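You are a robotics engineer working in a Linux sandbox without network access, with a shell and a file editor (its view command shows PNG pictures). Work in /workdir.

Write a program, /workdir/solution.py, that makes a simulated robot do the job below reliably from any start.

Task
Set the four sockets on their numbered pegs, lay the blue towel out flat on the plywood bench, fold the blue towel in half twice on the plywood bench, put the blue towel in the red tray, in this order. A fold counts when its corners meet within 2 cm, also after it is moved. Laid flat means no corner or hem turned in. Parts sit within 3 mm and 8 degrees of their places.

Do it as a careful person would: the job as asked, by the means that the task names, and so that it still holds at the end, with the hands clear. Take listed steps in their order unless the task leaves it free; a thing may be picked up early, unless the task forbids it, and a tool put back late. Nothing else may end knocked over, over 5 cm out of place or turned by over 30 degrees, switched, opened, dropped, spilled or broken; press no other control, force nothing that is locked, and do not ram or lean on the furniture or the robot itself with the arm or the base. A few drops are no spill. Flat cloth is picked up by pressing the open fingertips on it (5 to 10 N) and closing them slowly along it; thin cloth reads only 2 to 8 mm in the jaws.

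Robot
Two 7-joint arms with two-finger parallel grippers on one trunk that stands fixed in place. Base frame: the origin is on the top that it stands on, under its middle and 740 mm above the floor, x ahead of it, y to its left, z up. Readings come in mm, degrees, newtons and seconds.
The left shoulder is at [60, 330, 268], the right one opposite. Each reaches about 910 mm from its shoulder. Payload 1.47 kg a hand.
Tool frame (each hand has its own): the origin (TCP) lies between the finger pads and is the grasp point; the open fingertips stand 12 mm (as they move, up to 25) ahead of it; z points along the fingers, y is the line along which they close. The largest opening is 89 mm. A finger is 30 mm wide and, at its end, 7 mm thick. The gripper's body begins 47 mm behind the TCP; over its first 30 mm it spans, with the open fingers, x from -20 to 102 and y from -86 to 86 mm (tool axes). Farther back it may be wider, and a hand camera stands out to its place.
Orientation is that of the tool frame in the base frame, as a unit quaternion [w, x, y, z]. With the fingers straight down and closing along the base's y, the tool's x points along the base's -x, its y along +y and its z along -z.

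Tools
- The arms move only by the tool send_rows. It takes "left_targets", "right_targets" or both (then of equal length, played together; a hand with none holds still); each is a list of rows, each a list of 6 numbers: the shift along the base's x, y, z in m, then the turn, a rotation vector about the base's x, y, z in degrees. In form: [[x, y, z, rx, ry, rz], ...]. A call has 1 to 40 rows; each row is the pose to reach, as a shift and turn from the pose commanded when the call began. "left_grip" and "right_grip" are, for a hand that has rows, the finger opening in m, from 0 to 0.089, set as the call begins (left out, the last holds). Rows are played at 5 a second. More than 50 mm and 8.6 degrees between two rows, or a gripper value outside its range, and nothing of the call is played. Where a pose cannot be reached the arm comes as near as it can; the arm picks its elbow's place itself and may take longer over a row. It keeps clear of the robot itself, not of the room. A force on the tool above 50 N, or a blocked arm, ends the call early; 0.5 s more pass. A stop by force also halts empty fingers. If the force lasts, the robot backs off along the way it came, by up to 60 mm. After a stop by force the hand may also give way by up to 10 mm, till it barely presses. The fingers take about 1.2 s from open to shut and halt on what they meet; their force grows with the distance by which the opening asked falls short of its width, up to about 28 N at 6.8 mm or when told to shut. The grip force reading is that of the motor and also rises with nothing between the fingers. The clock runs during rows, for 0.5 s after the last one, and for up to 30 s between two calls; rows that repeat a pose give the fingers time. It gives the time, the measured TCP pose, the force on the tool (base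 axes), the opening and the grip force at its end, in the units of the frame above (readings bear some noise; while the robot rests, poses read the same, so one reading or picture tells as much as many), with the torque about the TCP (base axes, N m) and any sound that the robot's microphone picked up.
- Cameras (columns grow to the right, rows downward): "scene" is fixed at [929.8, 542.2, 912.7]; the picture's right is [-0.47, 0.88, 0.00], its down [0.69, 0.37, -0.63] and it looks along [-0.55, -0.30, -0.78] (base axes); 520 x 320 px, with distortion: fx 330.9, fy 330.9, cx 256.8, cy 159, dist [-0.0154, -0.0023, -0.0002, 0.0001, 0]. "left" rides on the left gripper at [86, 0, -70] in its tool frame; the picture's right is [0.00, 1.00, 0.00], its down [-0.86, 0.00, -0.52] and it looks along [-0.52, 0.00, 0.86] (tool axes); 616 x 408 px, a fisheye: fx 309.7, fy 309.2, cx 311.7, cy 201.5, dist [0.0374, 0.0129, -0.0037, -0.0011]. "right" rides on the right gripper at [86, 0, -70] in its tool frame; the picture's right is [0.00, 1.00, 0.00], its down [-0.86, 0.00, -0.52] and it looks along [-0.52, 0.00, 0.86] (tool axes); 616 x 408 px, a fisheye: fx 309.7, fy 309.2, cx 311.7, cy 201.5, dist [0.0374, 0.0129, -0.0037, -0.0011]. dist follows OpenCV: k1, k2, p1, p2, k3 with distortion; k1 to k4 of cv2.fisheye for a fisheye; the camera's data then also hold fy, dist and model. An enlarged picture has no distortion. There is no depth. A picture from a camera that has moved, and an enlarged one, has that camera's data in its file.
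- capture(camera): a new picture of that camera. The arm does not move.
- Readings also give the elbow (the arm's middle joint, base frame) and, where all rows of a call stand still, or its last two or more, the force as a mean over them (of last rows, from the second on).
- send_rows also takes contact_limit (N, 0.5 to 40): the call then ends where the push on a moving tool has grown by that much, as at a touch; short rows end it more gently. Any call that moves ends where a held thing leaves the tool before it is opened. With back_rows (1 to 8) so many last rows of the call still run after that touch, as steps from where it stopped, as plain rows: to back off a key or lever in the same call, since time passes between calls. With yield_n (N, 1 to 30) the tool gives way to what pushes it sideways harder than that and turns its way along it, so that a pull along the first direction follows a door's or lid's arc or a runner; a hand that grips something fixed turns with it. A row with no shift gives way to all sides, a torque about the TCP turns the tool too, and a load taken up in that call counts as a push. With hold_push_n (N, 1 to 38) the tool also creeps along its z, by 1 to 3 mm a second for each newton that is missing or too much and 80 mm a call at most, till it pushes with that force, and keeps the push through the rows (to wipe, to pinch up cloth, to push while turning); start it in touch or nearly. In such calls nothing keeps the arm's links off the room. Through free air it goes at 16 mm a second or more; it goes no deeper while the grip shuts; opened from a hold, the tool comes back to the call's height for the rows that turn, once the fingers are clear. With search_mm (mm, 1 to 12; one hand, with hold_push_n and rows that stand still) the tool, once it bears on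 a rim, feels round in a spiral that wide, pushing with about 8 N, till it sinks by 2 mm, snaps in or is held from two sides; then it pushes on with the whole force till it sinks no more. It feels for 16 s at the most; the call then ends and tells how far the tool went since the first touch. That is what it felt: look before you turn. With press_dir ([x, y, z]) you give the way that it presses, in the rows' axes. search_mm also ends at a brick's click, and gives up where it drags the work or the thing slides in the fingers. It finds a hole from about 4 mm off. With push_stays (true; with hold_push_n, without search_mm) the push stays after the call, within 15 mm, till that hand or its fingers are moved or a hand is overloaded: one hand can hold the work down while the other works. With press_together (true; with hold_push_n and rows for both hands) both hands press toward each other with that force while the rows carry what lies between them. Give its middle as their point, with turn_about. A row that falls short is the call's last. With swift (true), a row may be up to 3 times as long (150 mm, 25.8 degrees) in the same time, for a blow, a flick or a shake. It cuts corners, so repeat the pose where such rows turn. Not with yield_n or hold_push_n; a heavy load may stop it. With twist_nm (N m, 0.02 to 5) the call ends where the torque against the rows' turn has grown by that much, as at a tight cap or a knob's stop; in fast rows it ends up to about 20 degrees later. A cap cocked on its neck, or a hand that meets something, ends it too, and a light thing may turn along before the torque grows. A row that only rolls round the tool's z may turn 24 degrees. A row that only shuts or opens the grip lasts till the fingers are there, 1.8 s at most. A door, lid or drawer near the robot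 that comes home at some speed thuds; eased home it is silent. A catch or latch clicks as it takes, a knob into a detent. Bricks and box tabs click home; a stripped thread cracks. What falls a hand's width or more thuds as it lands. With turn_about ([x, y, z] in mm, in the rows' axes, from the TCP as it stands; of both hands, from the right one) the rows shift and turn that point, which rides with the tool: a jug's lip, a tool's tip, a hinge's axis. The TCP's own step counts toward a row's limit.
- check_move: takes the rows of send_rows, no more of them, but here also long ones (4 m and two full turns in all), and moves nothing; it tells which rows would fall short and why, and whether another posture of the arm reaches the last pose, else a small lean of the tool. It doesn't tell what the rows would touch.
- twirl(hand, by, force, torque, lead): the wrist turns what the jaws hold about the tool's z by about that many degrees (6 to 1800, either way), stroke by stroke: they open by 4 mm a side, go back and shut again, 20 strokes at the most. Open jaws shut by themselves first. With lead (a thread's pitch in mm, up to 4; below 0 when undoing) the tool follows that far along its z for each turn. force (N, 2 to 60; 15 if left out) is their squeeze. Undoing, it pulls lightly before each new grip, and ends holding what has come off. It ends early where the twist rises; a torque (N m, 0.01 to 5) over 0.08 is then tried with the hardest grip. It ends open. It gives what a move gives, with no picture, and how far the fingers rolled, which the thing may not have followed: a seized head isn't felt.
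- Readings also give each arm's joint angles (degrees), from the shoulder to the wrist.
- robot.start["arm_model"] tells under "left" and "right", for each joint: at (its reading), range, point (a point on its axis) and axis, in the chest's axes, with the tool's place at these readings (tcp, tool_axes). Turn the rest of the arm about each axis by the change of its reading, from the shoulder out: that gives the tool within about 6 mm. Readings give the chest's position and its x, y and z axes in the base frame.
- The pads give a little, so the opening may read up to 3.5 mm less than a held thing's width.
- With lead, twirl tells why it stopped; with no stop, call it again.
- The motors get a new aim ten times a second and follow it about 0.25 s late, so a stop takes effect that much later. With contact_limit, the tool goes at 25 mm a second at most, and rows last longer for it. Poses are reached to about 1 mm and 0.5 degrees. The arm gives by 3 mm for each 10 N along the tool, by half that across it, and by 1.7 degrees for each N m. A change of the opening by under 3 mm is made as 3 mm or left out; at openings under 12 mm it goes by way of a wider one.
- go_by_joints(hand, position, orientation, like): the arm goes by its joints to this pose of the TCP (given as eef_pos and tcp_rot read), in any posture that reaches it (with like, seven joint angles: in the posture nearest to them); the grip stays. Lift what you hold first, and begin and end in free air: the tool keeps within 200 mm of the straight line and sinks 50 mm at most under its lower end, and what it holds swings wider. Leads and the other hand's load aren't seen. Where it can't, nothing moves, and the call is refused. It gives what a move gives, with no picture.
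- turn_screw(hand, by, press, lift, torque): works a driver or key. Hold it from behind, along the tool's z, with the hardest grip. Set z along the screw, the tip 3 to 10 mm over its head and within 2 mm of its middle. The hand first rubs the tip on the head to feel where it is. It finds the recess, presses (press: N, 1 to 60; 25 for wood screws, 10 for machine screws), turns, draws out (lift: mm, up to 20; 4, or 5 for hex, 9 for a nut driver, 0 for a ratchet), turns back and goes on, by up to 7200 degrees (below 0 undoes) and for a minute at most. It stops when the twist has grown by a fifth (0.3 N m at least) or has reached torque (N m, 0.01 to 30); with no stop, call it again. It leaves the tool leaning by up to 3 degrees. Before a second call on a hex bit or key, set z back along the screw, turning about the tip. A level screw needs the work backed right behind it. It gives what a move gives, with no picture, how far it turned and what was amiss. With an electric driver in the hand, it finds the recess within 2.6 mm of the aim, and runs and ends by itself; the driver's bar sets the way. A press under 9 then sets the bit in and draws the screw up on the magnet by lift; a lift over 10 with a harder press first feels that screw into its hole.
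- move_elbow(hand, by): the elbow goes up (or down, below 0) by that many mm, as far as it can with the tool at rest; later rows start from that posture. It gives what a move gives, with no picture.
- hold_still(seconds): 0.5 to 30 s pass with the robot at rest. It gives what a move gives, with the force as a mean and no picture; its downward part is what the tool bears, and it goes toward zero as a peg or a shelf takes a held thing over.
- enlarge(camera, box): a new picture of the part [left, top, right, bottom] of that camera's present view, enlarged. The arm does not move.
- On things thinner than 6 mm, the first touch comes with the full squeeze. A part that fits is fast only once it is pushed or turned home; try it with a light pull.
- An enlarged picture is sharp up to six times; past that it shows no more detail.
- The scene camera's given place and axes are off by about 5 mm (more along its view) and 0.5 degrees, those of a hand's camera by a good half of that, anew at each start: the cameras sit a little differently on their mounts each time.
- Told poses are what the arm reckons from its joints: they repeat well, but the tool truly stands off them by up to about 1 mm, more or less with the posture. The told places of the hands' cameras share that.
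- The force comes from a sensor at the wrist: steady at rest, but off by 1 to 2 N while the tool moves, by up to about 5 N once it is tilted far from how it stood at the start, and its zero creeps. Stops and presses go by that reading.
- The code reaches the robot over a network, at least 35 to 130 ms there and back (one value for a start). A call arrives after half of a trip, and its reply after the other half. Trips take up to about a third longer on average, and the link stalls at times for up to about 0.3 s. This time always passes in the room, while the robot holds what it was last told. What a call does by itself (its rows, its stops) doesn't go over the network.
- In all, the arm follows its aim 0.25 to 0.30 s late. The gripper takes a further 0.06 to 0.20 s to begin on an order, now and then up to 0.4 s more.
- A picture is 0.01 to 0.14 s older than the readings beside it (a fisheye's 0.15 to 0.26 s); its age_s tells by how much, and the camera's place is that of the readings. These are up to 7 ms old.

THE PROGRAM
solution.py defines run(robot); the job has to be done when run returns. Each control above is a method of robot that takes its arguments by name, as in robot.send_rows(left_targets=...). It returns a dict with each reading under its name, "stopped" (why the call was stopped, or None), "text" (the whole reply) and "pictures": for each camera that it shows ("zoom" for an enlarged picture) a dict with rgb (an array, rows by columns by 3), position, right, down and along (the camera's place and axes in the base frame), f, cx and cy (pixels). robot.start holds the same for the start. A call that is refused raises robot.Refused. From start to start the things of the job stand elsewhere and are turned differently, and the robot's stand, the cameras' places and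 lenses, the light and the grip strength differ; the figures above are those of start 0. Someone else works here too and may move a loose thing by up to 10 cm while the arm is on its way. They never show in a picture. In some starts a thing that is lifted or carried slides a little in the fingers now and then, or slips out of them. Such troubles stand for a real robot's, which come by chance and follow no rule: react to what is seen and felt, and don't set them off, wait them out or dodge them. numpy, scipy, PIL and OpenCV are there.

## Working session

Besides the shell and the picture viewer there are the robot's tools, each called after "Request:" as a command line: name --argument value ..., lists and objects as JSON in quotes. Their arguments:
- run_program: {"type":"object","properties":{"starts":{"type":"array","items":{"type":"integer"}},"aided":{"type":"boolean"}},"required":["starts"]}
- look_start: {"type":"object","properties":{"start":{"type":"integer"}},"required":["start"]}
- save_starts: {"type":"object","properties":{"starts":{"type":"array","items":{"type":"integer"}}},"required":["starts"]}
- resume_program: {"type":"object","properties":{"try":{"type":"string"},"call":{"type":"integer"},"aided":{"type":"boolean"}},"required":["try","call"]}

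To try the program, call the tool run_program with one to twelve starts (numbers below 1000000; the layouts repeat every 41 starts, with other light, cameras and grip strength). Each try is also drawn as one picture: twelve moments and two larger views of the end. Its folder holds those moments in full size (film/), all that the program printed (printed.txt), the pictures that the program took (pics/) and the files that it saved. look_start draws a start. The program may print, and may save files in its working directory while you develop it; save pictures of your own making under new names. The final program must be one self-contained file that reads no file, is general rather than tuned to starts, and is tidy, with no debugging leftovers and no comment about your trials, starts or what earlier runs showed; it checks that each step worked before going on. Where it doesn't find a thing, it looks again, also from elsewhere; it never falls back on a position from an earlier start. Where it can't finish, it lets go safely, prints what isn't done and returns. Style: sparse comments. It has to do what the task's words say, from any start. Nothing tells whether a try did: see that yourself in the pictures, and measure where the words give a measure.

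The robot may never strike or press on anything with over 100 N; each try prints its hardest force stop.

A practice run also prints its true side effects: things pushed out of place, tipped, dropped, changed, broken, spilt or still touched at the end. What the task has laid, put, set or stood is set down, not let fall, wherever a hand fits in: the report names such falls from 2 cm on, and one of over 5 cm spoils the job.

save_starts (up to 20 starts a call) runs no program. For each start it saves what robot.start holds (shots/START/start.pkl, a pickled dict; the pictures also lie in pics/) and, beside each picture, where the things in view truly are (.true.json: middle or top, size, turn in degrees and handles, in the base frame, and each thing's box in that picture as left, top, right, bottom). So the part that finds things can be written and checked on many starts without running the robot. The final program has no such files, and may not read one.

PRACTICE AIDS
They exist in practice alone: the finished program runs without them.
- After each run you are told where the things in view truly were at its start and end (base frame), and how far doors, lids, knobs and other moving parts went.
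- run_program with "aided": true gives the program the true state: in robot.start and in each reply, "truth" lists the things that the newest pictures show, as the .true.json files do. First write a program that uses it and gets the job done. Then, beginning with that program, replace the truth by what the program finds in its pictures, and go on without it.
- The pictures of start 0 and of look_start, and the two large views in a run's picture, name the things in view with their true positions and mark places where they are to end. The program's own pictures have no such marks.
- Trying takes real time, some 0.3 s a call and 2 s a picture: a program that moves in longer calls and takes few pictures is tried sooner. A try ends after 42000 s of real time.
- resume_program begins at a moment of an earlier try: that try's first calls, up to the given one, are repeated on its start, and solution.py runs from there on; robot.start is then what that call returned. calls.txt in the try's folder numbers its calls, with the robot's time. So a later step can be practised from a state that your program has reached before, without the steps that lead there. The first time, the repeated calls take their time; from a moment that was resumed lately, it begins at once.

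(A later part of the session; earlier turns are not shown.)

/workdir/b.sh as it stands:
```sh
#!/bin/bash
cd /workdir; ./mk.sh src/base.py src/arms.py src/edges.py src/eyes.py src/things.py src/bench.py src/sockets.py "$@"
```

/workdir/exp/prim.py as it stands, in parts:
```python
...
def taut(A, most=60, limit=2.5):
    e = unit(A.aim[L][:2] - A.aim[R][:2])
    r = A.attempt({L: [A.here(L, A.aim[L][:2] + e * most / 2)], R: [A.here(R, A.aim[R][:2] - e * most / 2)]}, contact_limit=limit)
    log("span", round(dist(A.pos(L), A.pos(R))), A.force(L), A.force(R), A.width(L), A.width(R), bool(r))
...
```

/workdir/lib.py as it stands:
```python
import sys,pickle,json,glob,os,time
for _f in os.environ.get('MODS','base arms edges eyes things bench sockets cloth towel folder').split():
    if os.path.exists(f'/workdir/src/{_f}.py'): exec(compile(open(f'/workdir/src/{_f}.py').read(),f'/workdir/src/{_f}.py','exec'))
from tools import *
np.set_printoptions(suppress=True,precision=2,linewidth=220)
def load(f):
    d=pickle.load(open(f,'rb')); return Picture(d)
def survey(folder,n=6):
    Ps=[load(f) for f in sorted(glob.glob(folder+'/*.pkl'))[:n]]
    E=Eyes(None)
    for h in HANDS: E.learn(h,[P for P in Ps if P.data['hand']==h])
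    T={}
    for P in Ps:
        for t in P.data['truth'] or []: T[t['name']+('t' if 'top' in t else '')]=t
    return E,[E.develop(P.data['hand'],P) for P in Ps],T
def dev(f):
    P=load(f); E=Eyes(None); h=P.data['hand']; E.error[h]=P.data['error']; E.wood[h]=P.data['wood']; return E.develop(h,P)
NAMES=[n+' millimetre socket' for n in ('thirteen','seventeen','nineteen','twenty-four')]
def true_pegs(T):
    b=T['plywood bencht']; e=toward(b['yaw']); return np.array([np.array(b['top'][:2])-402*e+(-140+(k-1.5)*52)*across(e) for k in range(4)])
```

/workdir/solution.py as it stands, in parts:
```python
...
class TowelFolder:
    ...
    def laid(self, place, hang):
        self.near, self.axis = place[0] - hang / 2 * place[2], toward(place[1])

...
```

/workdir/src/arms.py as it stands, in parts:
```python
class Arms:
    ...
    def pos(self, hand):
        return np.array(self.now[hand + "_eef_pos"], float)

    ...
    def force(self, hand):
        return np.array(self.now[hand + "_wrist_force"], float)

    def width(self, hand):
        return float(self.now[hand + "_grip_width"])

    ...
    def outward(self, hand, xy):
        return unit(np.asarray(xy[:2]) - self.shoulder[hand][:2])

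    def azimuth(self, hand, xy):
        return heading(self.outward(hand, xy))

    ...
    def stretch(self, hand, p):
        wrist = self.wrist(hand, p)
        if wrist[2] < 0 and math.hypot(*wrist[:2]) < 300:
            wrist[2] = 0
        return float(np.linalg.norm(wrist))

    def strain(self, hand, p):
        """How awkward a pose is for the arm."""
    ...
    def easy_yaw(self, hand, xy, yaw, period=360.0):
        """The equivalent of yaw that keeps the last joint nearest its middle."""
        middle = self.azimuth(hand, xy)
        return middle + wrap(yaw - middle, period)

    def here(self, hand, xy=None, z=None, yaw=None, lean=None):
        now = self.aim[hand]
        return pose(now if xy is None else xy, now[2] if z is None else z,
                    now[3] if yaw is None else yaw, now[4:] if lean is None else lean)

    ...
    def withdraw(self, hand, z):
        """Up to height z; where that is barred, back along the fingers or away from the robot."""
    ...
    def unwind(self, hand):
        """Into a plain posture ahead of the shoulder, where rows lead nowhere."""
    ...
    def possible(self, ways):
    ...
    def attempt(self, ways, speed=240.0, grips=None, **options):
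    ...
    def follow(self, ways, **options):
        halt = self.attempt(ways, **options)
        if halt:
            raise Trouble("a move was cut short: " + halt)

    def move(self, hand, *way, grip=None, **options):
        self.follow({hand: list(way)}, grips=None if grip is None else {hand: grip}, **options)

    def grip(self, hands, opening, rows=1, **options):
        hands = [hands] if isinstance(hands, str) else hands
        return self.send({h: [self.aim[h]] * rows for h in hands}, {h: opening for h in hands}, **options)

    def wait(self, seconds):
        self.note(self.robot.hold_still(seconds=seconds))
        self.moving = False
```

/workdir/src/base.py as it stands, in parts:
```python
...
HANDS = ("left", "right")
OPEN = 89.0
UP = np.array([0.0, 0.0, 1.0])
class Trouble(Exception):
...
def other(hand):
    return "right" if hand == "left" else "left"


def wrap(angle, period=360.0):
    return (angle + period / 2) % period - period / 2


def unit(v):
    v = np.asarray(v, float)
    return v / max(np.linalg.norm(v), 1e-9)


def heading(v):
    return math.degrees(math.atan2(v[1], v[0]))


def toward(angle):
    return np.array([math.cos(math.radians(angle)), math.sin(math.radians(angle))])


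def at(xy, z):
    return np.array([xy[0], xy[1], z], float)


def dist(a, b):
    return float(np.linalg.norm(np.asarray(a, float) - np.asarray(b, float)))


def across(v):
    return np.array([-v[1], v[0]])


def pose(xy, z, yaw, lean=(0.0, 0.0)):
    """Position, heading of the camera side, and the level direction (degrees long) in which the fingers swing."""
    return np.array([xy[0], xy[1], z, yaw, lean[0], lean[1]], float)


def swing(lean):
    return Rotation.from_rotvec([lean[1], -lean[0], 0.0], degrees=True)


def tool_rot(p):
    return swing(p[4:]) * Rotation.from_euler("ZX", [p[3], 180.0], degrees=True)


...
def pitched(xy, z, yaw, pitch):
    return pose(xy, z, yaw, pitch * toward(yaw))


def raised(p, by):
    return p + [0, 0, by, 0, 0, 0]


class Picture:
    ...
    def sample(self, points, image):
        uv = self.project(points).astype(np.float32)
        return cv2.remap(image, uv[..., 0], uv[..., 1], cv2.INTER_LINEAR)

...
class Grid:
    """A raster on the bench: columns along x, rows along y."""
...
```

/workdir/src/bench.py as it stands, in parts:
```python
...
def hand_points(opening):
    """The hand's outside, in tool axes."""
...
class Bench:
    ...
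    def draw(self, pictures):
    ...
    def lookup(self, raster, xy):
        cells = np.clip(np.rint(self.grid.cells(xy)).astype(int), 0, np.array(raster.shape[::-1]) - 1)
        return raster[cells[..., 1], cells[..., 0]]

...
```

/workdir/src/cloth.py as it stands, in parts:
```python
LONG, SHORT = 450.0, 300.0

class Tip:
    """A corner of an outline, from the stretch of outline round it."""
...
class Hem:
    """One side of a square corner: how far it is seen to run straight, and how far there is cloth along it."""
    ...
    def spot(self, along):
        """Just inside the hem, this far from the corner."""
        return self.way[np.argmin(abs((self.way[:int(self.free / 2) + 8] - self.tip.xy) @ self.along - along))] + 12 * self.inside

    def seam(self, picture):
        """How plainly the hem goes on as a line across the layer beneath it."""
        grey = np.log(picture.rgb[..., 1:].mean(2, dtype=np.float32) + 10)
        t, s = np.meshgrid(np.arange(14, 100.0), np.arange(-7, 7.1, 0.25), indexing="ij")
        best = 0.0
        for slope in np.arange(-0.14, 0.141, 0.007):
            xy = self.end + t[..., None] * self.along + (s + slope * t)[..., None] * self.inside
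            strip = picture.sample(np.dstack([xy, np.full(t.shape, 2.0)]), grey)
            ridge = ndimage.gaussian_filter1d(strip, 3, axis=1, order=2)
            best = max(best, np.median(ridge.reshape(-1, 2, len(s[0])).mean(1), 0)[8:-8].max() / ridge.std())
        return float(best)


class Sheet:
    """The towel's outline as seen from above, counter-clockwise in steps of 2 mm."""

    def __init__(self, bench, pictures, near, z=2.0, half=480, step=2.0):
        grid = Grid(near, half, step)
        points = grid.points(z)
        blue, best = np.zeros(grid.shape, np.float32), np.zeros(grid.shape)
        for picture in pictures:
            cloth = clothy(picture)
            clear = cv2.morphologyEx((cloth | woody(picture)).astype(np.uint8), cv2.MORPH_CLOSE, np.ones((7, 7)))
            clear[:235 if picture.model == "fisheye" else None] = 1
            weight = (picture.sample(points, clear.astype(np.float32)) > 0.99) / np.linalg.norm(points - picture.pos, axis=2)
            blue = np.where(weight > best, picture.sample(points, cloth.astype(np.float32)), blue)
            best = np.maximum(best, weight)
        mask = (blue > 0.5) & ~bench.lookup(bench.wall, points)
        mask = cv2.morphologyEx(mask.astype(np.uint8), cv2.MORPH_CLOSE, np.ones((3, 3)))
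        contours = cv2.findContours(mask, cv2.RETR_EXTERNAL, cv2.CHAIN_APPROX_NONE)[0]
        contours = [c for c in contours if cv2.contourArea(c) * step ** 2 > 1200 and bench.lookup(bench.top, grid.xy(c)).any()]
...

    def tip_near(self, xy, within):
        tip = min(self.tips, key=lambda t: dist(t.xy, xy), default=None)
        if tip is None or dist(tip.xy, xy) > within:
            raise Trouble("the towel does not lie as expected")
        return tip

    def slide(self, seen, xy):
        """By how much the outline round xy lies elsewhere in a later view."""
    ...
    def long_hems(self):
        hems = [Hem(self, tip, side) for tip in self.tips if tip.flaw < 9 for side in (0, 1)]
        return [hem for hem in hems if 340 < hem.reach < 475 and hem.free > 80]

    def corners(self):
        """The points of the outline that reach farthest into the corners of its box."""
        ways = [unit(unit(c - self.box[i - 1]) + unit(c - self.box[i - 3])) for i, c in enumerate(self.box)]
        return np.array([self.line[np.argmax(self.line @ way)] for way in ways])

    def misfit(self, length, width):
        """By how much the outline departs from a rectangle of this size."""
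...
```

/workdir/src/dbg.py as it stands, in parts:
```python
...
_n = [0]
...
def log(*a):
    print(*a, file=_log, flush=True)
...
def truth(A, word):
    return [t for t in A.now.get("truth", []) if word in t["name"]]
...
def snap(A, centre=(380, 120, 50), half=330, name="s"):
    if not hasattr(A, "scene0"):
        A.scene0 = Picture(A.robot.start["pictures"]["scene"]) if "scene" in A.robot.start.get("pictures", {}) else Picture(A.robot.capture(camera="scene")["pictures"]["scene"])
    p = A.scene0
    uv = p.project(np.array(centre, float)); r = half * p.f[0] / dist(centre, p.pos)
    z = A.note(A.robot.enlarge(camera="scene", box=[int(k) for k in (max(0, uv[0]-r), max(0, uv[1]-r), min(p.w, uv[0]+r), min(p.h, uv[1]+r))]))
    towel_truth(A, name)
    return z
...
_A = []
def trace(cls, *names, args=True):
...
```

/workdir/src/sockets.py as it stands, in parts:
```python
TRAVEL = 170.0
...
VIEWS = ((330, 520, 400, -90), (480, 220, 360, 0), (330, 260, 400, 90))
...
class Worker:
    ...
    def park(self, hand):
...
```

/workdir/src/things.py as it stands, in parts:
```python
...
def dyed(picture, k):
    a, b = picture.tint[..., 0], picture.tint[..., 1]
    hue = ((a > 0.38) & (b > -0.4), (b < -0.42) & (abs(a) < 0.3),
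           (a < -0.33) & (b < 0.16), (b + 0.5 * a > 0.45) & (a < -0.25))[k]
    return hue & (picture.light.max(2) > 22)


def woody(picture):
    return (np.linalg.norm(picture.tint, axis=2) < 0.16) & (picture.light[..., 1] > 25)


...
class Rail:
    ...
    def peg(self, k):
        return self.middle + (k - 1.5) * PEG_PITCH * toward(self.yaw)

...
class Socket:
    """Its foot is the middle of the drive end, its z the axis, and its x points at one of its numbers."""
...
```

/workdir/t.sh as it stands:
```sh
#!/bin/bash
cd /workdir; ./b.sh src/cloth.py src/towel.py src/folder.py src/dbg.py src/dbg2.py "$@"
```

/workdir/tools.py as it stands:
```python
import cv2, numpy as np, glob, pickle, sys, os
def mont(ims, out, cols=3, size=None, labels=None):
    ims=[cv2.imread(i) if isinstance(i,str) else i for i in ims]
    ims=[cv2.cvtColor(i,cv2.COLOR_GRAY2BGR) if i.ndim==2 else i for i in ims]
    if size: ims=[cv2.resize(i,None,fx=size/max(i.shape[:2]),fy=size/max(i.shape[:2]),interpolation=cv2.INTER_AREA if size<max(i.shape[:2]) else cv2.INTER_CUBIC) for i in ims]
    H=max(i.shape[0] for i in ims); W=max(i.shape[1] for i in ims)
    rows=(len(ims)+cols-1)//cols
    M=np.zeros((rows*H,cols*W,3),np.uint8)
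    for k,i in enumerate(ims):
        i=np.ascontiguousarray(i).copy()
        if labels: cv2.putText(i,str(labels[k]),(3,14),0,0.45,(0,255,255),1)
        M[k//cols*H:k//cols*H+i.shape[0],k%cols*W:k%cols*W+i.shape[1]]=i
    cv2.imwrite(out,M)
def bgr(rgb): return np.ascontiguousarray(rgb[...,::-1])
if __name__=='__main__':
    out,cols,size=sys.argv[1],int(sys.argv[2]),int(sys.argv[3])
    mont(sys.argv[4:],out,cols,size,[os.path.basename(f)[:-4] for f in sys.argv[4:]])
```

View /workdir/tmp/m.png

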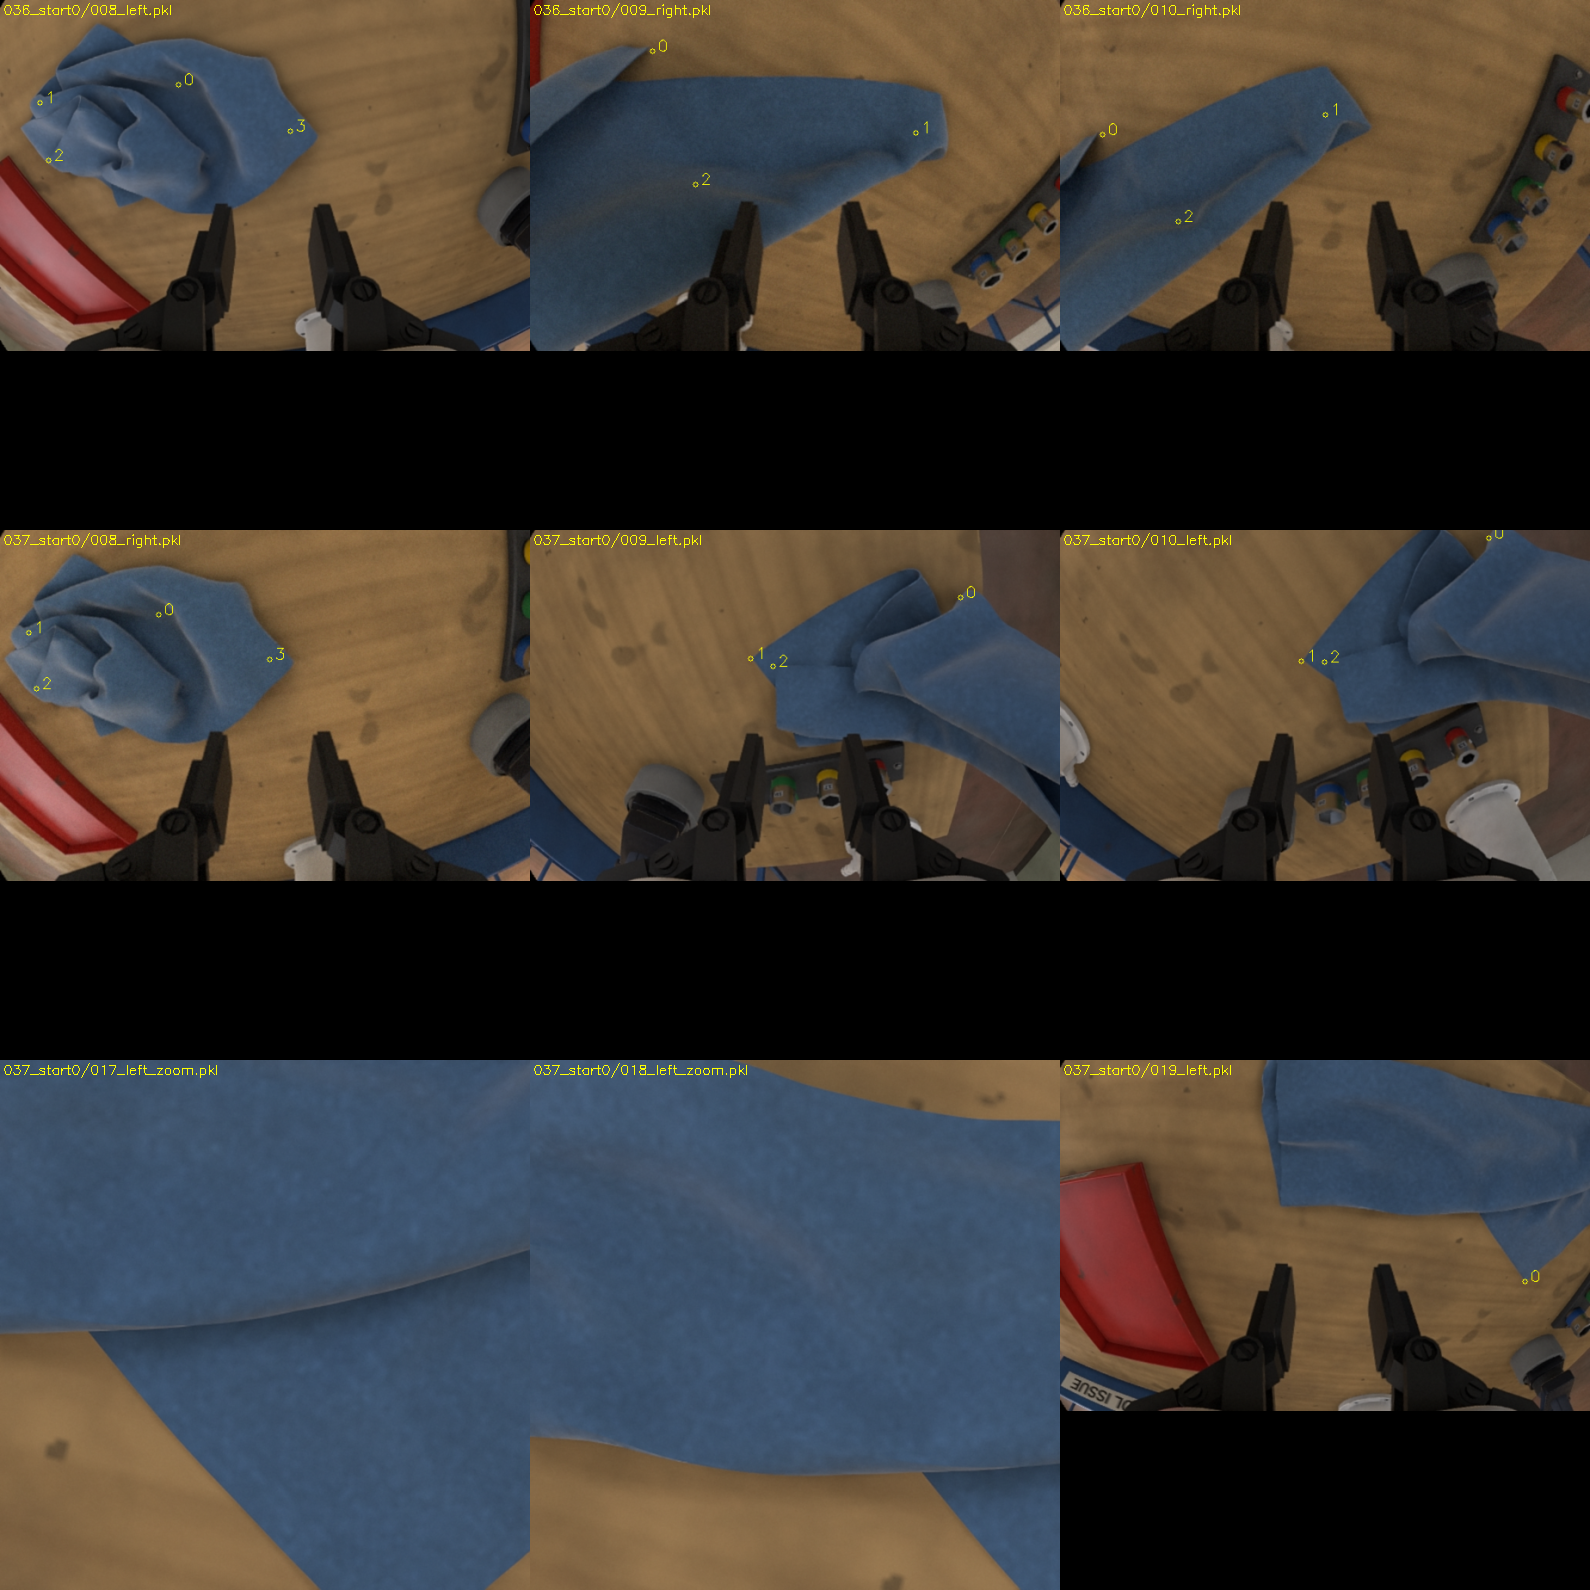

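```bash
cd /workdir; python3 - <<'E'
from lib import *
P=load(sorted(glob.glob('runs/038_start17/*.pkl'))[6]); print([t for t in P.data['truth'] if 'towel' in t['name'] or 'tray' in t['name']])
import collections
out=[]
for s in range(41):
    T={}
    for f in glob.glob(f'shots/{s}/**/*.true.json',recursive=True)+glob.glob(f'shots/{s}/*.true.json'):
        d=json.load(open(f)); d=d if isinstance(d,list) else d.get('things',d)
        for t in d: T[t['name']+('t' if 'top' in t else '')]=t
    if 'blue towel' in T:
        C=np.array(T['blue towel']['own_corners']); b=T.get('plywood bencht'); tr=T.get('red trayt')
        e=toward(b['yaw']); loc=lambda p:[round((np.array(p[:2])-b['top'][:2])@v) for v in (e,across(e))]
        out.append((s,round(b['yaw']),[round(dist(C[i],C[j])) for i,j in ((0,1),(2,3),(1,3))], tr and loc(tr['top']), tr and round(wrap(tr['yaw']-b['yaw'],180)), tr and [round(dist(tr['top'][:2],(60,y))) for y in (330,-330)]))
for o in out: print(*o)
print(b)
E
```

```text
[{'name': 'blue towel', 'centre': [313.0, -17.0, 1.0], 'corners': [[150.0, -224.0, 1.0], [438.0, -248.0, 13.0], [475.0, 198.0, 1.0], [193.0, 215.0, 1.0]], 'top_z': 16.0, 'own_corners': [[150.0, -224.0, 1.0], [193.0, 215.0, 1.0], [475.0, 198.0, 1.0], [438.0, -248.0, 13.0]], 'lies_open': 0.98}, {'name': 'red tray', 'top': [301.0, 484.0, 4.0], 'size': [230.0, 300.0], 'yaw': 102.0}, {'name': 'red tray', 'centre': [301.0, 484.0, 15.0], 'size': [240.0, 310.0, 30.0], 'yaw': 102.0, 'tilt': 0, 'foot_top_z': [0.0, 30.0]}]
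0 45 [162, 250, 261] [302, -15] 11 [497, 917]
1 45 [153, 219, 245] [369, -72] -18 [584, 972]
2 -90 [159, 238, 261] [413, -92] -2 [1004, 364]
3 45 [169, 243, 269] [314, -107] -19 [560, 912]
4 45 [145, 234, 266] [313, -25] -2 [512, 926]
5 45 [152, 229, 240] [383, -69] 7 [594, 986]
6 90 [164, 263, 270] [428, -158] 8 [267, 798]
7 45 [167, 243, 266] [309, -93] 15 [547, 909]
8 45 [159, 192, 211] [337, -69] -16 [555, 940]
9 45 [145, 223, 249] [438, -28] -15 [623, 1048]
10 45 [145, 219, 232] [287, -33] 13 [494, 899]
11 45 [157, 234, 246] [445, -57] -17 [642, 1050]
12 45 [150, 229, 266] [391, -86] 5 [610, 991]
13 90 [156, 230, 249] [439, -104] -12 [285, 890]
14 45 [163, 251, 265] [373, -77] -14 [590, 974]
15 45 [155, 250, 265] [362, -44] 4 [563, 970]
16 45 [167, 243, 260] [310, -104] 9 [555, 909]
17 90 [160, 219, 238] [384, -151] 12 [286, 849]
18 45 [148, 234, 264] [287, -124] 11 [550, 883]
19 45 [168, 243, 266] [344, -56] 12 [554, 950]
20 45 [163, 271, 281] [429, -41] 28 [620, 1036]
21 90 [162, 239, 260] [434, -43] -7 [244, 874]
22 45 [163, 222, 249] [380, -40] 3 [577, 989]
23 45 [166, 246, 266] [395, -27] 22 [583, 1005]
24 45 [158, 247, 264] [315, -83] -12 [545, 916]
25 45 [129, 216, 256] [371, -53] 18 [576, 977]
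26 45 [150, 232, 267] [377, -77] -5 [593, 979]
27 45 [158, 230, 261] [367, -120] -12 [609, 963]
28 45 [162, 238, 258] [414, -33] -21 [603, 1022]
29 45 [148, 227, 238] [426, -121] 4 [659, 1022]
30 90 [165, 263, 273] [312, -162] 1 [265, 784]
31 45 [160, 242, 259] [363, -60] -24 [572, 967]
32 45 [152, 258, 261] [376, -20] 9 [564, 988]
33 45 [149, 239, 274] [381, -73] -25 [595, 983]
34 45 [162, 230, 270] [394, -60] -17 [599, 998]
35 45 [149, 233, 266] [322, -42] 2 [529, 931]
36 45 [153, 277, 279] [293, -61] 17 [514, 898]
37 45 [165, 247, 261] [457, -34] 17 [642, 1065]
38 -90 [153, 262, 280] [434, -84] -24 [1026, 387]
39 45 [165, 220, 250] [407, -97] 23 [629, 1005]
40 45 [162, 223, 249] [407, -15] 10 [589, 1019]
{'name': 'plywood bench', 'top': [318.0, 247.0, 0.0], 'size': [1290.0, 690.0], 'yaw': 45.0}
```

```bash
cd /workdir; python3 - <<'E'
import re
s=open('src/cloth.py').read()
a=s.index('    def seam(self'); b=s.index('class Sheet:')
s=s[:a].rstrip()+'\n\n\n'+s[b:]
s=s.replace('LONG, SHORT = 450.0, 300.0','LONG, SHORT = 450.0, 292.0\nTRAY = np.array([310.0, 240.0])')
s=s.replace('+ 12 * self.inside','+ 16 * self.inside')
s=s.replace("clear = cv2.morphologyEx((cloth | woody(picture)).astype(np.uint8), cv2.MORPH_CLOSE, np.ones((7, 7)))",
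"clear = (cloth | woody(picture) | dyed(picture, 0)).astype(np.uint8)\n            clear = cv2.morphologyEx(clear, cv2.MORPH_CLOSE, np.ones((7, 7)))")
s=s.replace("tip.flaw < 9","tip.flaw < 10")
s=s.replace('''    def tip_near(''','''    def nearest(self, xy):
        return self.line[np.argmin(np.linalg.norm(self.line - xy, axis=1))]

    def tip_near(''')
s+='''

class Tray:
    """The rectangle that best parts red from plywood."""

    def __init__(self, pictures, near):
        grid = Grid(near, 360, 3)
        red = sum(p.sample(grid.points(24), dyed(p, 0).astype(np.float32) - woody(p)) for p in pictures)
        offsets = Grid((0, 0), 225, 3).points()[..., :2]
        best = -math.inf
        for yaw in range(0, 180, 2):
            self.middle, self.yaw = np.zeros(2), yaw
            gap = self.gap(offsets)
            score = cv2.filter2D(red, -1, -np.sign(gap) * np.where(abs(gap) < 20, 1, 0.2 * (gap < 0)))
            if score.max() > best:
                best, found = score.max(), (grid.xy(np.unravel_index(score.argmax(), score.shape)[::-1]), yaw)
        self.middle, self.yaw = found
        self.sure = best > 1500

    def gap(self, xy):
        """How far outside the rim these points lie."""
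        e = toward(self.yaw)
        return (abs((xy - self.middle) @ np.array([e, across(e)]).T) - TRAY / 2).max(-1)
'''
open('src/cloth.py','w').write(s)
E
cat > src/towel.py <<'E'
HOVER = 150.0


def on_tips(xy, z, yaw, lean):
    """The pose that has the shut fingertips at this place."""
    p = pose(xy, z, yaw, lean)
    p[:3] += swing(p[4:]).apply(24 * UP)
    return p


def tips_of(p):
    return p[:3] - swing(p[4:]).apply(24 * UP)


def shifted(p, by):
    return p + np.r_[by, 0, 0, 0, 0]


class Spot:
    """A place to pinch. From a closer view, update tells where it has got to; outward marks the edge of loose layers."""

    def __init__(self, xy, closing, update, layers=1, outward=None):
        self.xy, self.closing, self.update, self.layers, self.outward = xy, closing, update, layers, outward
        self.opening, self.push = (36, 7) if layers == 1 else (43, 10)

    @classmethod
    def on(cls, sheet, xy, closing):
        return cls(xy, closing, lambda seen: xy + sheet.slide(seen, xy))


class ClothHands:
    """Pinching, hanging and laying, with the choice of where."""

    def __init__(self, worker):
        self.worker, self.arms, self.eyes, self.bench = worker, worker.arms, worker.eyes, worker.bench
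        self.holding = set()

    def map_room(self, tray):
        bench = self.bench
        xy = bench.grid.points()[..., :2]
        bench.relief = np.maximum(130.0 * ndimage.binary_dilation(bench.wall), 30.0 * (abs(tray.gap(xy) + 2) < 9))
        free = bench.top & (tray.gap(xy) > 0) & (bench.rail.gap(xy) > 0) & (np.linalg.norm(xy, axis=2) > 55)
        for hand in HANDS:
            free &= np.linalg.norm(xy - self.arms.shoulder[hand][:2], axis=2) > 68
        self.room = (ndimage.distance_transform_edt(free) - ndimage.distance_transform_edt(~free)) * bench.grid.step
        cells = xy[::4, ::4][self.room[::4, ::4] > 10]
        self.cells = cells[self.awkward("left", cells) + self.awkward("right", cells) < 40]
        self.centre = self.cells[np.argmin(self.cramped(self.cells, 250) / 20 + self.awkward_pair(
            self.cells + [0, 230], self.cells - [0, 230]))]

    def cramped(self, xy, margin):
        return (np.maximum(0, margin - self.bench.lookup(self.room, xy)) / 10) ** 2

    def awkward(self, hand, xy, facing=None):
        """A quick guess at the strain of working at these places."""
        own, apart = (np.linalg.norm(xy - self.arms.shoulder[h][:2], axis=-1) for h in (hand, other(hand)))
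        twist = 0 if facing is None else np.maximum(0, -(xy - self.arms.shoulder[hand][:2]) @ facing / own - 0.6) * 12
        return ((np.maximum(0, 300 - own) / 45) ** 2 + (np.maximum(0, own - 540) / 55) ** 2 + twist
                + (np.maximum(0, 300 - apart) / 30) ** 2 + (np.maximum(0, 130 - xy[..., 0]) / 30) ** 2)

    def awkward_pair(self, a, b, facing=None):
        sine = (a - b)[..., 1] / np.linalg.norm(a - b, axis=-1)
        return np.minimum(self.awkward("left", a) + self.awkward("right", b, facing) + 2 * (1 - sine) ** 4,
                          self.awkward("left", b, facing) + self.awkward("right", a) + 2 * (1 + sine) ** 4)

    def aloft(self, hand, xy, z, yaw):
        """The fingertips at this place, as nearly down as the arm's length allows."""
        out = self.arms.outward(hand, xy)
        sense = 1 if self.arms.stretch(hand, on_tips(xy, z, yaw, (0, 0))) > 400 else -1
        for lean in range(0, 64, 3):
            p = on_tips(xy, max(z, 7 + lean / 4), yaw, sense * lean * out)
            if 190 < self.arms.stretch(hand, p) < 610:
                break
        return p

    def toil(self, hand, p, opening=40):
        """The strain of a pose; without bound where the hand would touch something other than the bench."""
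        points = p[:3] + tool_rot(p).apply(hand_points(opening))
        height = self.bench.height(points[:, :2], margin=6, cloth=0)
        return math.inf if ((height > 0) & (points[:, 2] < height + 5)).any() else self.arms.strain(hand, p)

    def clash(self, poses):
        a, b = (p[:3] + tool_rot(p).apply(hand_points(40)) for p in poses)
        return (max(0, 60 - np.linalg.norm(a[:, None] - b, axis=2).min()) / 12) ** 2

    def pinches(self, hand, spot):
        options = []
        for turn, pitch in itertools.product((90, -90), (0, -12, -24, 12, 24)):
            yaw = self.arms.easy_yaw(hand, spot.xy, spot.closing + turn)
            p = on_tips(spot.xy + np.sign(pitch) * 8 * toward(yaw), abs(pitch) / 4, yaw, pitch * toward(yaw))
            cost = self.toil(hand, p) + abs(pitch) / 15
            if spot.outward is not None:
                cost += abs(pitch) / 2 + 4 * (toward(yaw) @ spot.outward < 0)
            options.append((cost, p))
        return sorted((o for o in options if o[0] < math.inf), key=lambda o: o[0])

    def hover(self, p):
        return raised(p, HOVER - p[2])

    def approach(self, grips):
        """Brings the hands, one after the other, over their pinches if the way down is open."""
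        arms = self.arms
        for order in itertools.permutations(grips):
            ways = {hand: [arms.aim[hand]] for hand in grips}
            for hand in order:
                for p in arms.way(hand, self.hover(grips[hand][0]), TRAVEL):
                    for h in grips:
                        ways[h].append(p if h == hand else ways[h][-1])
            if arms.possible({h: ways[h] + [grips[h][0]] for h in grips}):
                for hand in order:
                    p, spot = grips[hand]
                    arms.move(hand, *arms.way(hand, self.hover(p), TRAVEL), grip=spot.opening)
                return True
        return False

    def glance(self, hand, near):
        return Sheet(self.bench, [self.eyes.look(hand)], near, half=300, step=1.0)

    def touch(self, hand, p):
        self.arms.move(hand, raised(p, 16))
        if not self.arms.attempt({hand: [raised(p, -5)]}, contact_limit=4):
            raise Trouble("the fingers met nothing")
        self.holding.add(hand)

    def pinch(self, hand, p, spot):
        arms = self.arms
        for _ in range(3):
            self.touch(hand, p)
            arms.grip(hand, 0, rows=2, hold_push_n=spot.push, press_dir=[0, 0, -1])
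            if arms.width(hand) < 0.7:
                raise Trouble("the pinch is empty")
            if spot.outward is None or self.has_all_layers(hand, spot):
                return
            self.touch(hand, p)
            arms.grip(hand, spot.opening, rows=2, hold_push_n=5, press_dir=[0, 0, -1])
            p = shifted(p, -2 * spot.outward)
        raise Trouble("the lower layer stays behind")

    def has_all_layers(self, hand, spot):
        """Lifts the edge a little and looks for plywood under it."""
        arms = self.arms
        arms.move(hand, raised(shifted(arms.aim[hand], -10 * spot.outward), 48), speed=100)
        if toward(arms.aim[hand][3]) @ spot.outward < 0:
            return arms.width(hand) > 2.9
        picture = self.eyes.look(hand)
        u, v = np.meshgrid(np.arange(-10, 10.1), np.arange(-4, 11.0))
        xy = tips_of(arms.aim[hand])[:2] + u[..., None] * across(spot.outward) + v[..., None] * spot.outward
        bare = (picture.tint @ [-1, 1] < 0.4) & (picture.light[..., 0] > 22)
        return (picture.sample(np.dstack([xy, 0 * u]), bare.astype(np.float32)).max(1) > 0.9).mean() > 0.5

    def take(self, options):
        """Each option is a cost and, hand by hand, a pose and its spot."""
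        for _, grips in sorted(options, key=lambda o: o[0])[:8]:
            if len(grips) == 1 and not self.holding:
                self.worker.park(other(*grips))
            if self.approach(grips):
                for hand, (p, spot) in grips.items():
                    p = shifted(p, spot.update(self.glance(hand, p)) - spot.xy)
                    self.arms.move(hand, self.hover(p))
                    self.pinch(hand, p, spot)
                return list(grips)
        raise Trouble("the towel is out of reach")

    def pairings(self, first, second):
        for a, b in (HANDS, HANDS[::-1]):
            crossing = 2 * (1 - self.worker.side(a) * unit(first.xy - second.xy)[1]) ** 4
            for (cost, p), (more, q) in itertools.product(self.pinches(a, first), self.pinches(b, second)):
                yield cost + more + crossing + self.clash((p, q)), {a: (p, first), b: (q, second)}

    def line(self):
        """Middle, heading and length of the line from the right fingertips to the left."""
        a, b = (tips_of(self.arms.aim[hand])[:2] for hand in HANDS)
        return (a + b) / 2, 90 + wrap(heading(a - b) - 90), dist(a, b)

    def abreast(self, stations, turns):
        """Way points of both hands; a station is a line's middle, heading, length and height."""
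        return {hand: [self.aloft(hand, middle + self.worker.side(hand) * span / 2 * toward(angle), z, angle + turns[hand])
                       for middle, angle, span, z in stations] for hand in HANDS}

    def lay_places(self, shape, span, drag, onward):
        """Where to lay a hanging sheet: cost, middle and heading of the held line, direction of travel."""
        rim = np.concatenate([np.linspace(a, b, 6) for a, b in zip(shape, np.roll(shape, 1, 0))])
        places = []
        for angle, side in itertools.product(range(0, 181, 10), (1, -1)):
            e = toward(angle)
            n = side * across(e)

            def place(s, t):
                return self.cells + s * e - t * n

            cost = np.max([self.cramped(place(s, t), 40) + self.cramped(place(s, t + drag), 10) / 3 for s, t in rim], 0)
            cost += self.awkward("left", place(span / 2, 0)) + self.awkward("right", place(-span / 2, 0))
            cost += 2 * (1 - e[1]) ** 4 + onward(place, side)
            for _ in range(2):
                best = int(np.argmin(cost))
                places.append((cost[best], self.cells[best], angle, n))
                cost = cost + 99 * (np.linalg.norm(self.cells - self.cells[best], axis=1) < 35)
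        return sorted(places, key=lambda p: p[0])

    def turns(self):
        return {hand: self.arms.aim[hand][3] - self.line()[1] for hand in HANDS}

    def hoist(self, z, longest, line=None):
        """Lifts what both hands hold, where it is or to the given line, and pulls it taut. Gives the span."""
        arms, turns = self.arms, self.turns()
        middle, angle, span = self.line()
        if line is None:
            stations = [(middle, angle, span - 6, height) for height in (z / 3, 2 * z / 3, z)]
        else:
            arms.follow({h: [self.aloft(h, tips_of(arms.aim[h]), 240, arms.aim[h][3])] for h in HANDS}, speed=150)
            stations, turns = [(*line, z)], dict.fromkeys(HANDS, -90)
        arms.follow(self.abreast(stations, turns), speed=130)
        middle, angle, _, _ = stations[-1]

        def tension():
            return (arms.force("right") - arms.force("left"))[:2] @ toward(angle) / 2

        slack = tension()
        for _ in range(4):
            if not arms.attempt(self.abreast([(middle, angle, longest, z)], turns), contact_limit=2.2) or tension() > slack + 1.3:
                break
        self.check_hold()
        return self.line()[2]

    def check_hold(self):
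        if min(self.arms.width(hand) for hand in self.holding) < 0.5:
            raise Trouble("the towel slipped")

    def descent(self, hang, drag):
        """How far short of its end and how high the held edge goes while a hanging sheet is laid."""
        return ((hang + drag + 10, hang + 25), (hang + drag - 15, hang - 10), (0.62 * hang + drag - 20, 0.66 * hang),
                (0.25 * hang + drag - 15, 0.33 * hang), (drag / 3, 25), (0, 7))

    def lay(self, shape, drag, onward):
        """Draws what hangs between the hands down on the bench; shape is its outline along and behind the held line."""
        arms, turns = self.arms, self.turns()
        middle, angle_now, span = self.line()
        hang = max(t for _, t in shape)
        options = []
        for cost, end, angle, n in self.lay_places(shape, span, drag, onward)[:16]:
            down = [(end - back * n, angle, span - 3, z) for back, z in self.descent(hang, drag)]
            over = [(middle + s * (down[0][0] - middle), angle_now + s * (angle - angle_now), *down[0][2:])
                    for s in (0.25, 0.5, 0.75, 1)]
            over, down = self.abreast(over, turns), self.abreast(down, turns)
            cost += sum(max(self.toil(hand, p) for p in down[hand]) for hand in HANDS)
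            options.append((cost + abs(angle - angle_now) / 60, (end, angle, n), over, down))
        for cost, place, over, down in sorted(options, key=lambda o: o[0]):
            if cost < math.inf and arms.possible({hand: over[hand] + down[hand] for hand in HANDS}):
                arms.follow(over, speed=140)
                arms.wait(0.5)
                self.check_hold()
                arms.follow(down, speed=110)
                self.release()
                return place
        raise Trouble("there is no room for the towel")

    def release(self):
        hands, self.holding = list(self.holding), set()
        self.arms.grip(hands, 30)
        self.arms.attempt({hand: [raised(self.arms.aim[hand], 100)] for hand in hands})

    def trail(self, hand):
        """Hangs the towel from one hand, draws its lowest corner along the bench and takes that with the other."""
        arms, free = self.arms, other(hand)
        self.worker.park(free)
        options, side = [], self.worker.side(hand)
        for angle in range(15 * side, 180 * side, 15 * side):
            d = toward(angle)
            cost = sum(self.cramped(self.cells + t * d, room) for t, room in ((-160, 50), (0, 110), (100, 100), (170, 40)))
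            cost += self.awkward(free, self.cells) + self.awkward(hand, self.cells + 260 * d) / 3 + 3 * (1 - abs(d[1])) ** 2
            cost += (np.maximum(0, np.linalg.norm(self.cells - 170 * d - arms.shoulder[hand][:2], axis=1) - 480) / 50) ** 2
            tail, now, yaw = self.cells[np.argmin(cost)], tips_of(arms.aim[hand]), angle - 90 * side
            way = [self.aloft(hand, now, max(now[2], 200), arms.aim[hand][3])]
            way += [self.aloft(hand, tail + t * d, z, yaw) for t, z in ((-170, 540), (-110, 470), (40, 360), (260, 330))]
            options.append((cost.min() + max(arms.strain(hand, p) for p in way[1:]) / 3, tail, d, way))
        for cost, tail, d, way in sorted(options, key=lambda o: o[0])[:8]:
            if arms.possible({hand: way}):
                break
        else:
            raise Trouble("there is no room for the towel")
        arms.move(hand, *way[:2], speed=200)
        arms.wait(1)
        arms.move(hand, *way[2:], speed=130)
        self.check_hold()
        spot = Spot(tail + 20 * d, heading(d), None)
        if not any(self.approach({free: (p, spot)}) for _, p in self.pinches(free, spot)):
            raise Trouble("the towel's end is out of reach")
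        sheet = self.glance(free, tail)
        tip = min((t for t in sheet.tips if min([99] + [dist(t.xy, xy) for xy in sheet.hidden]) > 10),
                  key=lambda t: t.xy @ d, default=None)
        if tip is None:
            raise Trouble("the towel's end is not in sight")
        self.take(self.corner_options(sheet, tip, (free,)))

    def corner_options(self, sheet, tip, hands=HANDS):
        for hand, turn in itertools.product(hands, (0, 30, -30, 60, -60)):
            spot = Spot.on(sheet, tip.xy + 26 * tip.inward, heading(tip.inward) + turn)
            for cost, p in self.pinches(hand, spot)[:4]:
                untwisted = self.worker.side(hand) * toward(p[3]) @ across(tip.inward)
                yield cost + abs(turn) / 30 - untwisted, {hand: (p, spot)}

    def let_go(self):
        """Puts down whatever is still held, in the open."""
        arms = self.arms
        held = [hand for hand in self.holding if arms.width(hand) > 0.4 and arms.pos(hand)[2] > 45]
        if held:
            high = max(arms.pos(hand)[2] for hand in held) > 100
            shift = (self.centre - np.mean([arms.aim[hand][:2] for hand in held], 0)) * high
            places = {h: tips_of(arms.aim[h])[:2] + shift for h in held}
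            yaws = {h: arms.aim[h][3] + (arms.azimuth(h, places[h]) - arms.azimuth(h, arms.aim[h])) * (len(held) == 1)
                    for h in held}
            if high:
                arms.attempt({h: [self.aloft(h, places[h], max(arms.aim[h][2], 250), yaws[h])] for h in held}, speed=150)
                arms.attempt({h: [self.aloft(h, tips_of(arms.aim[h]), 70, arms.aim[h][3])] for h in held}, speed=150)
            arms.attempt({h: [self.aloft(h, tips_of(arms.aim[h]), 12, arms.aim[h][3])] for h in held}, contact_limit=4)
        if self.holding:
            self.release()
        for hand in HANDS:
            arms.withdraw(hand, HOVER)
E
cat > src/folder.py <<'E'
class TowelFolder:
    def __init__(self, worker):
        self.worker, self.arms, self.eyes, self.bench = worker, worker.arms, worker.eyes, worker.bench
        self.hands = ClothHands(worker)
        self.sizes = [(LONG, SHORT)]
        self.creases = []
        self.held_line = None

    def begin(self):
        bench, pictures = self.bench, self.worker.survey(VIEWS)
        bench.draw(pictures)
        if not bench.tray.any():
            raise Trouble("the tray was not found")
        self.tray = Tray(pictures, bench.grid.xy(np.argwhere(bench.tray).mean(0)[::-1]))
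        self.hands.map_room(self.tray)
        cells = np.argwhere(bench.cloth)[:, ::-1]
        self.near = bench.grid.xy(cells.mean(0)) if len(cells) else self.hands.centre
        self.axis = toward(90)

    def overhead(self, xy, z):
        arms, options = self.arms, []
        for hand, yaw, pitch in itertools.product(HANDS, range(-180, 180, 15), (16, 30, 44)):
            back = 63 + (pitch - 16) * (z + 70) / 55
            p = pitched(xy - back * toward(yaw), z, arms.easy_yaw(hand, xy, yaw), pitch)
            cost = arms.strain(hand, p) + 6 * (toward(yaw) @ self.axis) ** 2 + dist(arms.aim[hand][:2], xy) / 400
            options.append((cost + (pitch - 16) / 3, hand, p))
        for cost, hand, p in sorted(options, key=lambda o: o[0])[:10]:
            self.worker.park(other(hand))
            way = [arms.here(hand, z=max(arms.aim[hand][2], TRAVEL)), p]
            if cost < math.inf and arms.possible({hand: way}):
                arms.move(hand, *way, grip=OPEN)
                return self.eyes.look(hand)
        for hand in HANDS:
            arms.unwind(hand)
        raise Trouble("no view of the towel")

    def look(self):
        pictures, xy = [], self.near
        for _ in range(4):
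            pictures.append(self.overhead(xy, 400 - 70 * len(self.creases)))
            sheet = Sheet(self.bench, pictures, self.near)
            self.near, self.axis = sheet.middle, sheet.axis
            if not len(sheet.hidden):
                break
            xy = (sheet.middle + sheet.hidden[len(sheet.hidden) // 2]) / 2
        return sheet

    def lay(self, shape, drag, onward):
        end, angle, n = self.hands.lay(shape, drag, onward)
        self.near, self.axis = end - np.mean([t for _, t in shape]) * n, toward(angle)
        self.held_line = end
        return n

    def gather(self, sheet):
        """From a heap to a towel that is doubled along its diagonal."""
        hands = self.hands
        reach = max(dist(t.xy, sheet.middle) for t in sheet.tips)
        hand, = hands.take((cost + min(tip.flaw, 20) + (reach - dist(tip.xy, sheet.middle)) / 8, grips)
                           for tip in sheet.tips for cost, grips in hands.corner_options(sheet, tip))

        def onward(place, _):
            return sum(hands.awkward_pair(place(s * 215, 15), place(-s * 75, 205)) for s in (1, -1)) / 2

        for _ in range(3):
            hands.trail(hand)
            half = hands.hoist(290, 520, (hands.centre, 90, 260)) / 2
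            if half > 185:
                self.lay([(half + 25, -15), (120, 250), (-120, 250), (-half - 25, -15)], 50, onward)
                self.held_line = None
                return
            self.arms.grip(hand, 30)
            hands.holding.remove(hand)
            hand = other(hand)
        raise Trouble("no two corners were found")

    def best_hem(self, sheet):
        """A long hem with a sound corner, best not the one that was held last."""
        def cost(hem):
            again = self.held_line is not None and abs((self.held_line - hem.tip.xy) @ hem.inside) < 70
            return (hem.tip.flaw / 4 + abs(LONG - hem.reach) / 30 + max(0, 400 - hem.free) / 150 + 4 * again
                    + self.hands.awkward_pair(hem.place(45, 16), hem.place(390, 16)) / 4)

        return min(sheet.long_hems(), key=cost, default=None) if sheet.area > 0.53 * LONG * SHORT else None

    def spread(self, sheet, hem):
        """Lays the towel out from near the two ends of a long hem."""
        hands = self.hands
        if hem.free > hem.reach - 90:
            far = hem.spot(min(LONG - 42, hem.free - 22))
        else:
            far = max((hem.place(hem.reach - 26, d) for d in range(0, 22, 3)), key=sheet.depth)
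        hands.take(hands.pairings(*[Spot.on(sheet, xy, heading(hem.along)) for xy in (hem.spot(42), far)]))
        body = np.sign(across(toward(hands.line()[1])) @ hem.inside)
        hands.hoist(310, 440)

        def onward(place, side):
            return (hands.awkward_pair(place(0, 5), place(0, 265)) + 3 * (side == body)
                    + hands.awkward_pair(place(180, 265), place(-180, 265)) / 6)

        self.lay([(225, -16), (225, 278), (-225, 278), (-225, -16)], 70, onward)

    def middle_spot(self, ends, inward, inset, closing, **kind):
        """Inside the middle of the side between these corners."""
        def update(seen):
            return seen.nearest(np.mean([seen.tip_near(xy, 30).xy for xy in ends], 0)) + inset * inward

        return Spot(ends.mean(0) + inset * inward, heading(inward) + closing, update, **kind)

    def fold(self, sheet):
        """Lifts the towel by the line across its length and lays the two halves down together."""
        hands, (length, width) = self.hands, self.sizes[-1]
        sides = sheet.corners().reshape(2, 2, 2)
        if self.creases and (sides[0] - sides[1]).mean(0) @ self.creases[0] < 0:
            sides = sides[::-1]
        d = unit((sides[1] - sides[0]).mean(0))
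        if self.creases:
            spots = self.middle_spot(sides[0], d, 14, 90, layers=2), self.middle_spot(sides[1], -d, 24, 90, layers=2, outward=d)
        else:
            spots = self.middle_spot(sides[0], d, 18, 90), self.middle_spot(sides[1], -d, 18, 90)
        hands.take(hands.pairings(*spots))
        hang = length / 2 - 12
        hands.hoist(hang + 30, width - 20)

        def onward(place, _):
            if self.creases:
                return min(hands.awkward(h, place(0, 0)) + hands.awkward(h, self.tray.middle) for h in [self.tray_hand()])
            return hands.awkward_pair(place(0, 5), place(0, hang - 24), unit(place(0, 1)[0] - place(0, 0)[0]))

        self.creases.append(self.lay([(width / 2, -10), (width / 2, hang), (-width / 2, hang), (-width / 2, -10)], 40, onward))
        self.sizes.append((width, length / 2))

    def tray_hand(self):
        return min(HANDS, key=lambda hand: self.hands.awkward(hand, self.tray.middle))
E
cat > src/dbg2.py <<'E'
def gaps(A, tag=""):
    if not truth(A, "towel"): return
    C = corners(A); log(tag, "T", C.astype(int).tolist(), truth(A, "towel")[0]["lies_open"], truth(A, "towel")[0]["top_z"], "01,23,03,12,02,13:", [round(dist(C[i], C[j])) for i, j in ((0, 1), (2, 3), (0, 3), (1, 2), (0, 2), (1, 3))])
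_f0 = _fmt
def _fmt(v):
    if isinstance(v, Tip): return f"Tip({v.xy.round()} a{v.angle:.0f} f{v.flaw:.0f})"
    if isinstance(v, Sheet): return f"Sheet(area {v.area / 1314:.1f} box {dist(*v.box[:2]):.0f}x{dist(*v.box[1:3]):.0f} hid {len(v.hidden)} {' '.join(_fmt(t)[3:] for t in v.tips)})"
    if isinstance(v, Hem): return f"Hem({v.tip.xy.round()} {heading(v.along):.0f} free {v.free:.0f} reach {v.reach:.0f})"
    if isinstance(v, Tray): return f"Tray({v.middle.round()} {v.yaw} {v.sure})"
    return _f0(v)
_look = TowelFolder.look
def _look2(self):
    s = _look(self); log(f"[{self.arms.now['t']} #{_n[0]}] LOOK", _fmt(s), "misfit", [round(s.misfit(*d)) for d in ((450, 292), (292, 225), (225, 146))]); gaps(self.arms); return s
TowelFolder.look = _look2
_tray = Tray.__init__
def _tray2(self, *a):
    _tray(self, *a); log("TRAY", _fmt(self), [(t["top"], t["yaw"]) for t in truth(_A[0], "tray") if "top" in t])
Tray.__init__ = _tray2
SNAP = [True]
def _snapper(cls, name, z=80):
    f = cls.__dict__[name]
    def g(self, *a, **k):
        r = f(self, *a, **k)
        if SNAP[0]: snap(self.arms, (*self.centre, z), 380)
        return r
    setattr(cls, name, g)
trace(ClothHands, "lay", "take", "hoist", "has_all_layers", args=False); _snapper(ClothHands, "hoist", 130)
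def start_towel(robot):
    W = Worker(robot); B = W.bench; F = TowelFolder(W)
    for h in HANDS: W.arms.withdraw(h, 120)
    sv = W.survey
    def survey(views):
        P = sv(views)
        if B.rail is None:
            b = [t for t in W.arms.now["truth"] if "bench" in t["name"]][0]; e = toward(b["yaw"])
            B.rail = Rail(np.array(b["top"][:2]) - 402 * e - 140 * across(e), b["yaw"] + 90)
            B.sockets = {k: Socket(k, at(B.rail.peg(k), 12)) for k in range(4)}
        return P
    W.survey = survey
    F.begin()
    return F
trace(TowelFolder, "best_hem", args=False); trace(Sheet, "long_hems", args=False)
E
cat > exp/e25.py <<'E'
def run(robot):
    F = start_towel(robot); A = F.arms
    F.creases = [toward(240)]; F.sizes.append((292, 225))
    F.fold(F.look()); F.look()
E
./t.sh exp/e25.py
```

```text
(no output)
```

Request:
resume_program --try "038_start17" --call 208 --aided true

```text
start 17: the program crashed; ended at 392 s after 60 calls; force stops 0; side effects: shop towel is still touched; picture: runs/042_start17/film.png
truly, at the start (base frame, mm): thirteen millimetre socket middle [343.0, -196.0, 19.0], turned -128.0 degrees; seventeen millimetre socket middle [368.0, -134.0, 19.0], turned 174.0 degrees; nineteen millimetre socket middle [84.0, -220.0, 19.0], turned 65.0 degrees; twenty-four millimetre socket middle [267.0, -134.0, 19.0], turned -107.0 degrees; blue towel middle [312.0, 106.0, 16.0], its own corners [[297.0, 49.0, 1.0], [398.0, 173.0, 1.0], [345.0, 195.0, 23.0], [218.0, 18.0, 1.0]], 24% lying open; plywood bench top [150.0, 100.0, 0.0], turned 90.0 degrees; red tray top [301.0, 484.0, 4.0], turned 102.0 degrees
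truly, at the end (base frame, mm): thirteen millimetre socket middle [369.0, -302.0, 31.0], turned -180.0 degrees; seventeen millimetre socket middle [316.0, -302.0, 31.0], turned 179.0 degrees; nineteen millimetre socket middle [265.0, -302.0, 31.0], turned 0.0 degrees; twenty-four millimetre socket middle [213.0, -302.0, 31.0], turned -90.0 degrees; blue towel middle [299.0, -7.0, 5.0], its own corners [[270.0, 135.0, 1.0], [275.0, 134.0, 2.0], [442.0, 52.0, 1.0], [447.0, 37.0, 1.0]], 40% lying open; plywood bench top [150.0, 100.0, 0.0], turned 90.0 degrees; red tray top [301.0, 484.0, 4.0], turned 102.0 degrees; red tray middle [301.0, 484.0, 15.0], turned 102.0 degrees
Traceback (most recent call last):
  File "solution.py", line 2000, in run
    F.fold(F.look()); F.look()
    ~~~~~~^^^^^^^^^^
  File "solution.py", line 1848, in fold
    hands.take(hands.pairings(*spots))
    ~~~~~~~~~~^^^^^^^^^^^^^^^^^^^^^^^^
  File "solution.py", line 1917, in g
    r = f(*a, **k)
  File "solution.py", line 1567, in take
    self.pinch(hand, p, spot)
    ~~~~~~~~~~^^^^^^^^^^^^^^^
  File "solution.py", line 1544, in pinch
    raise Trouble("the lower layer stays behind")
<run_path>.Trouble: the lower layer stays behind
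```

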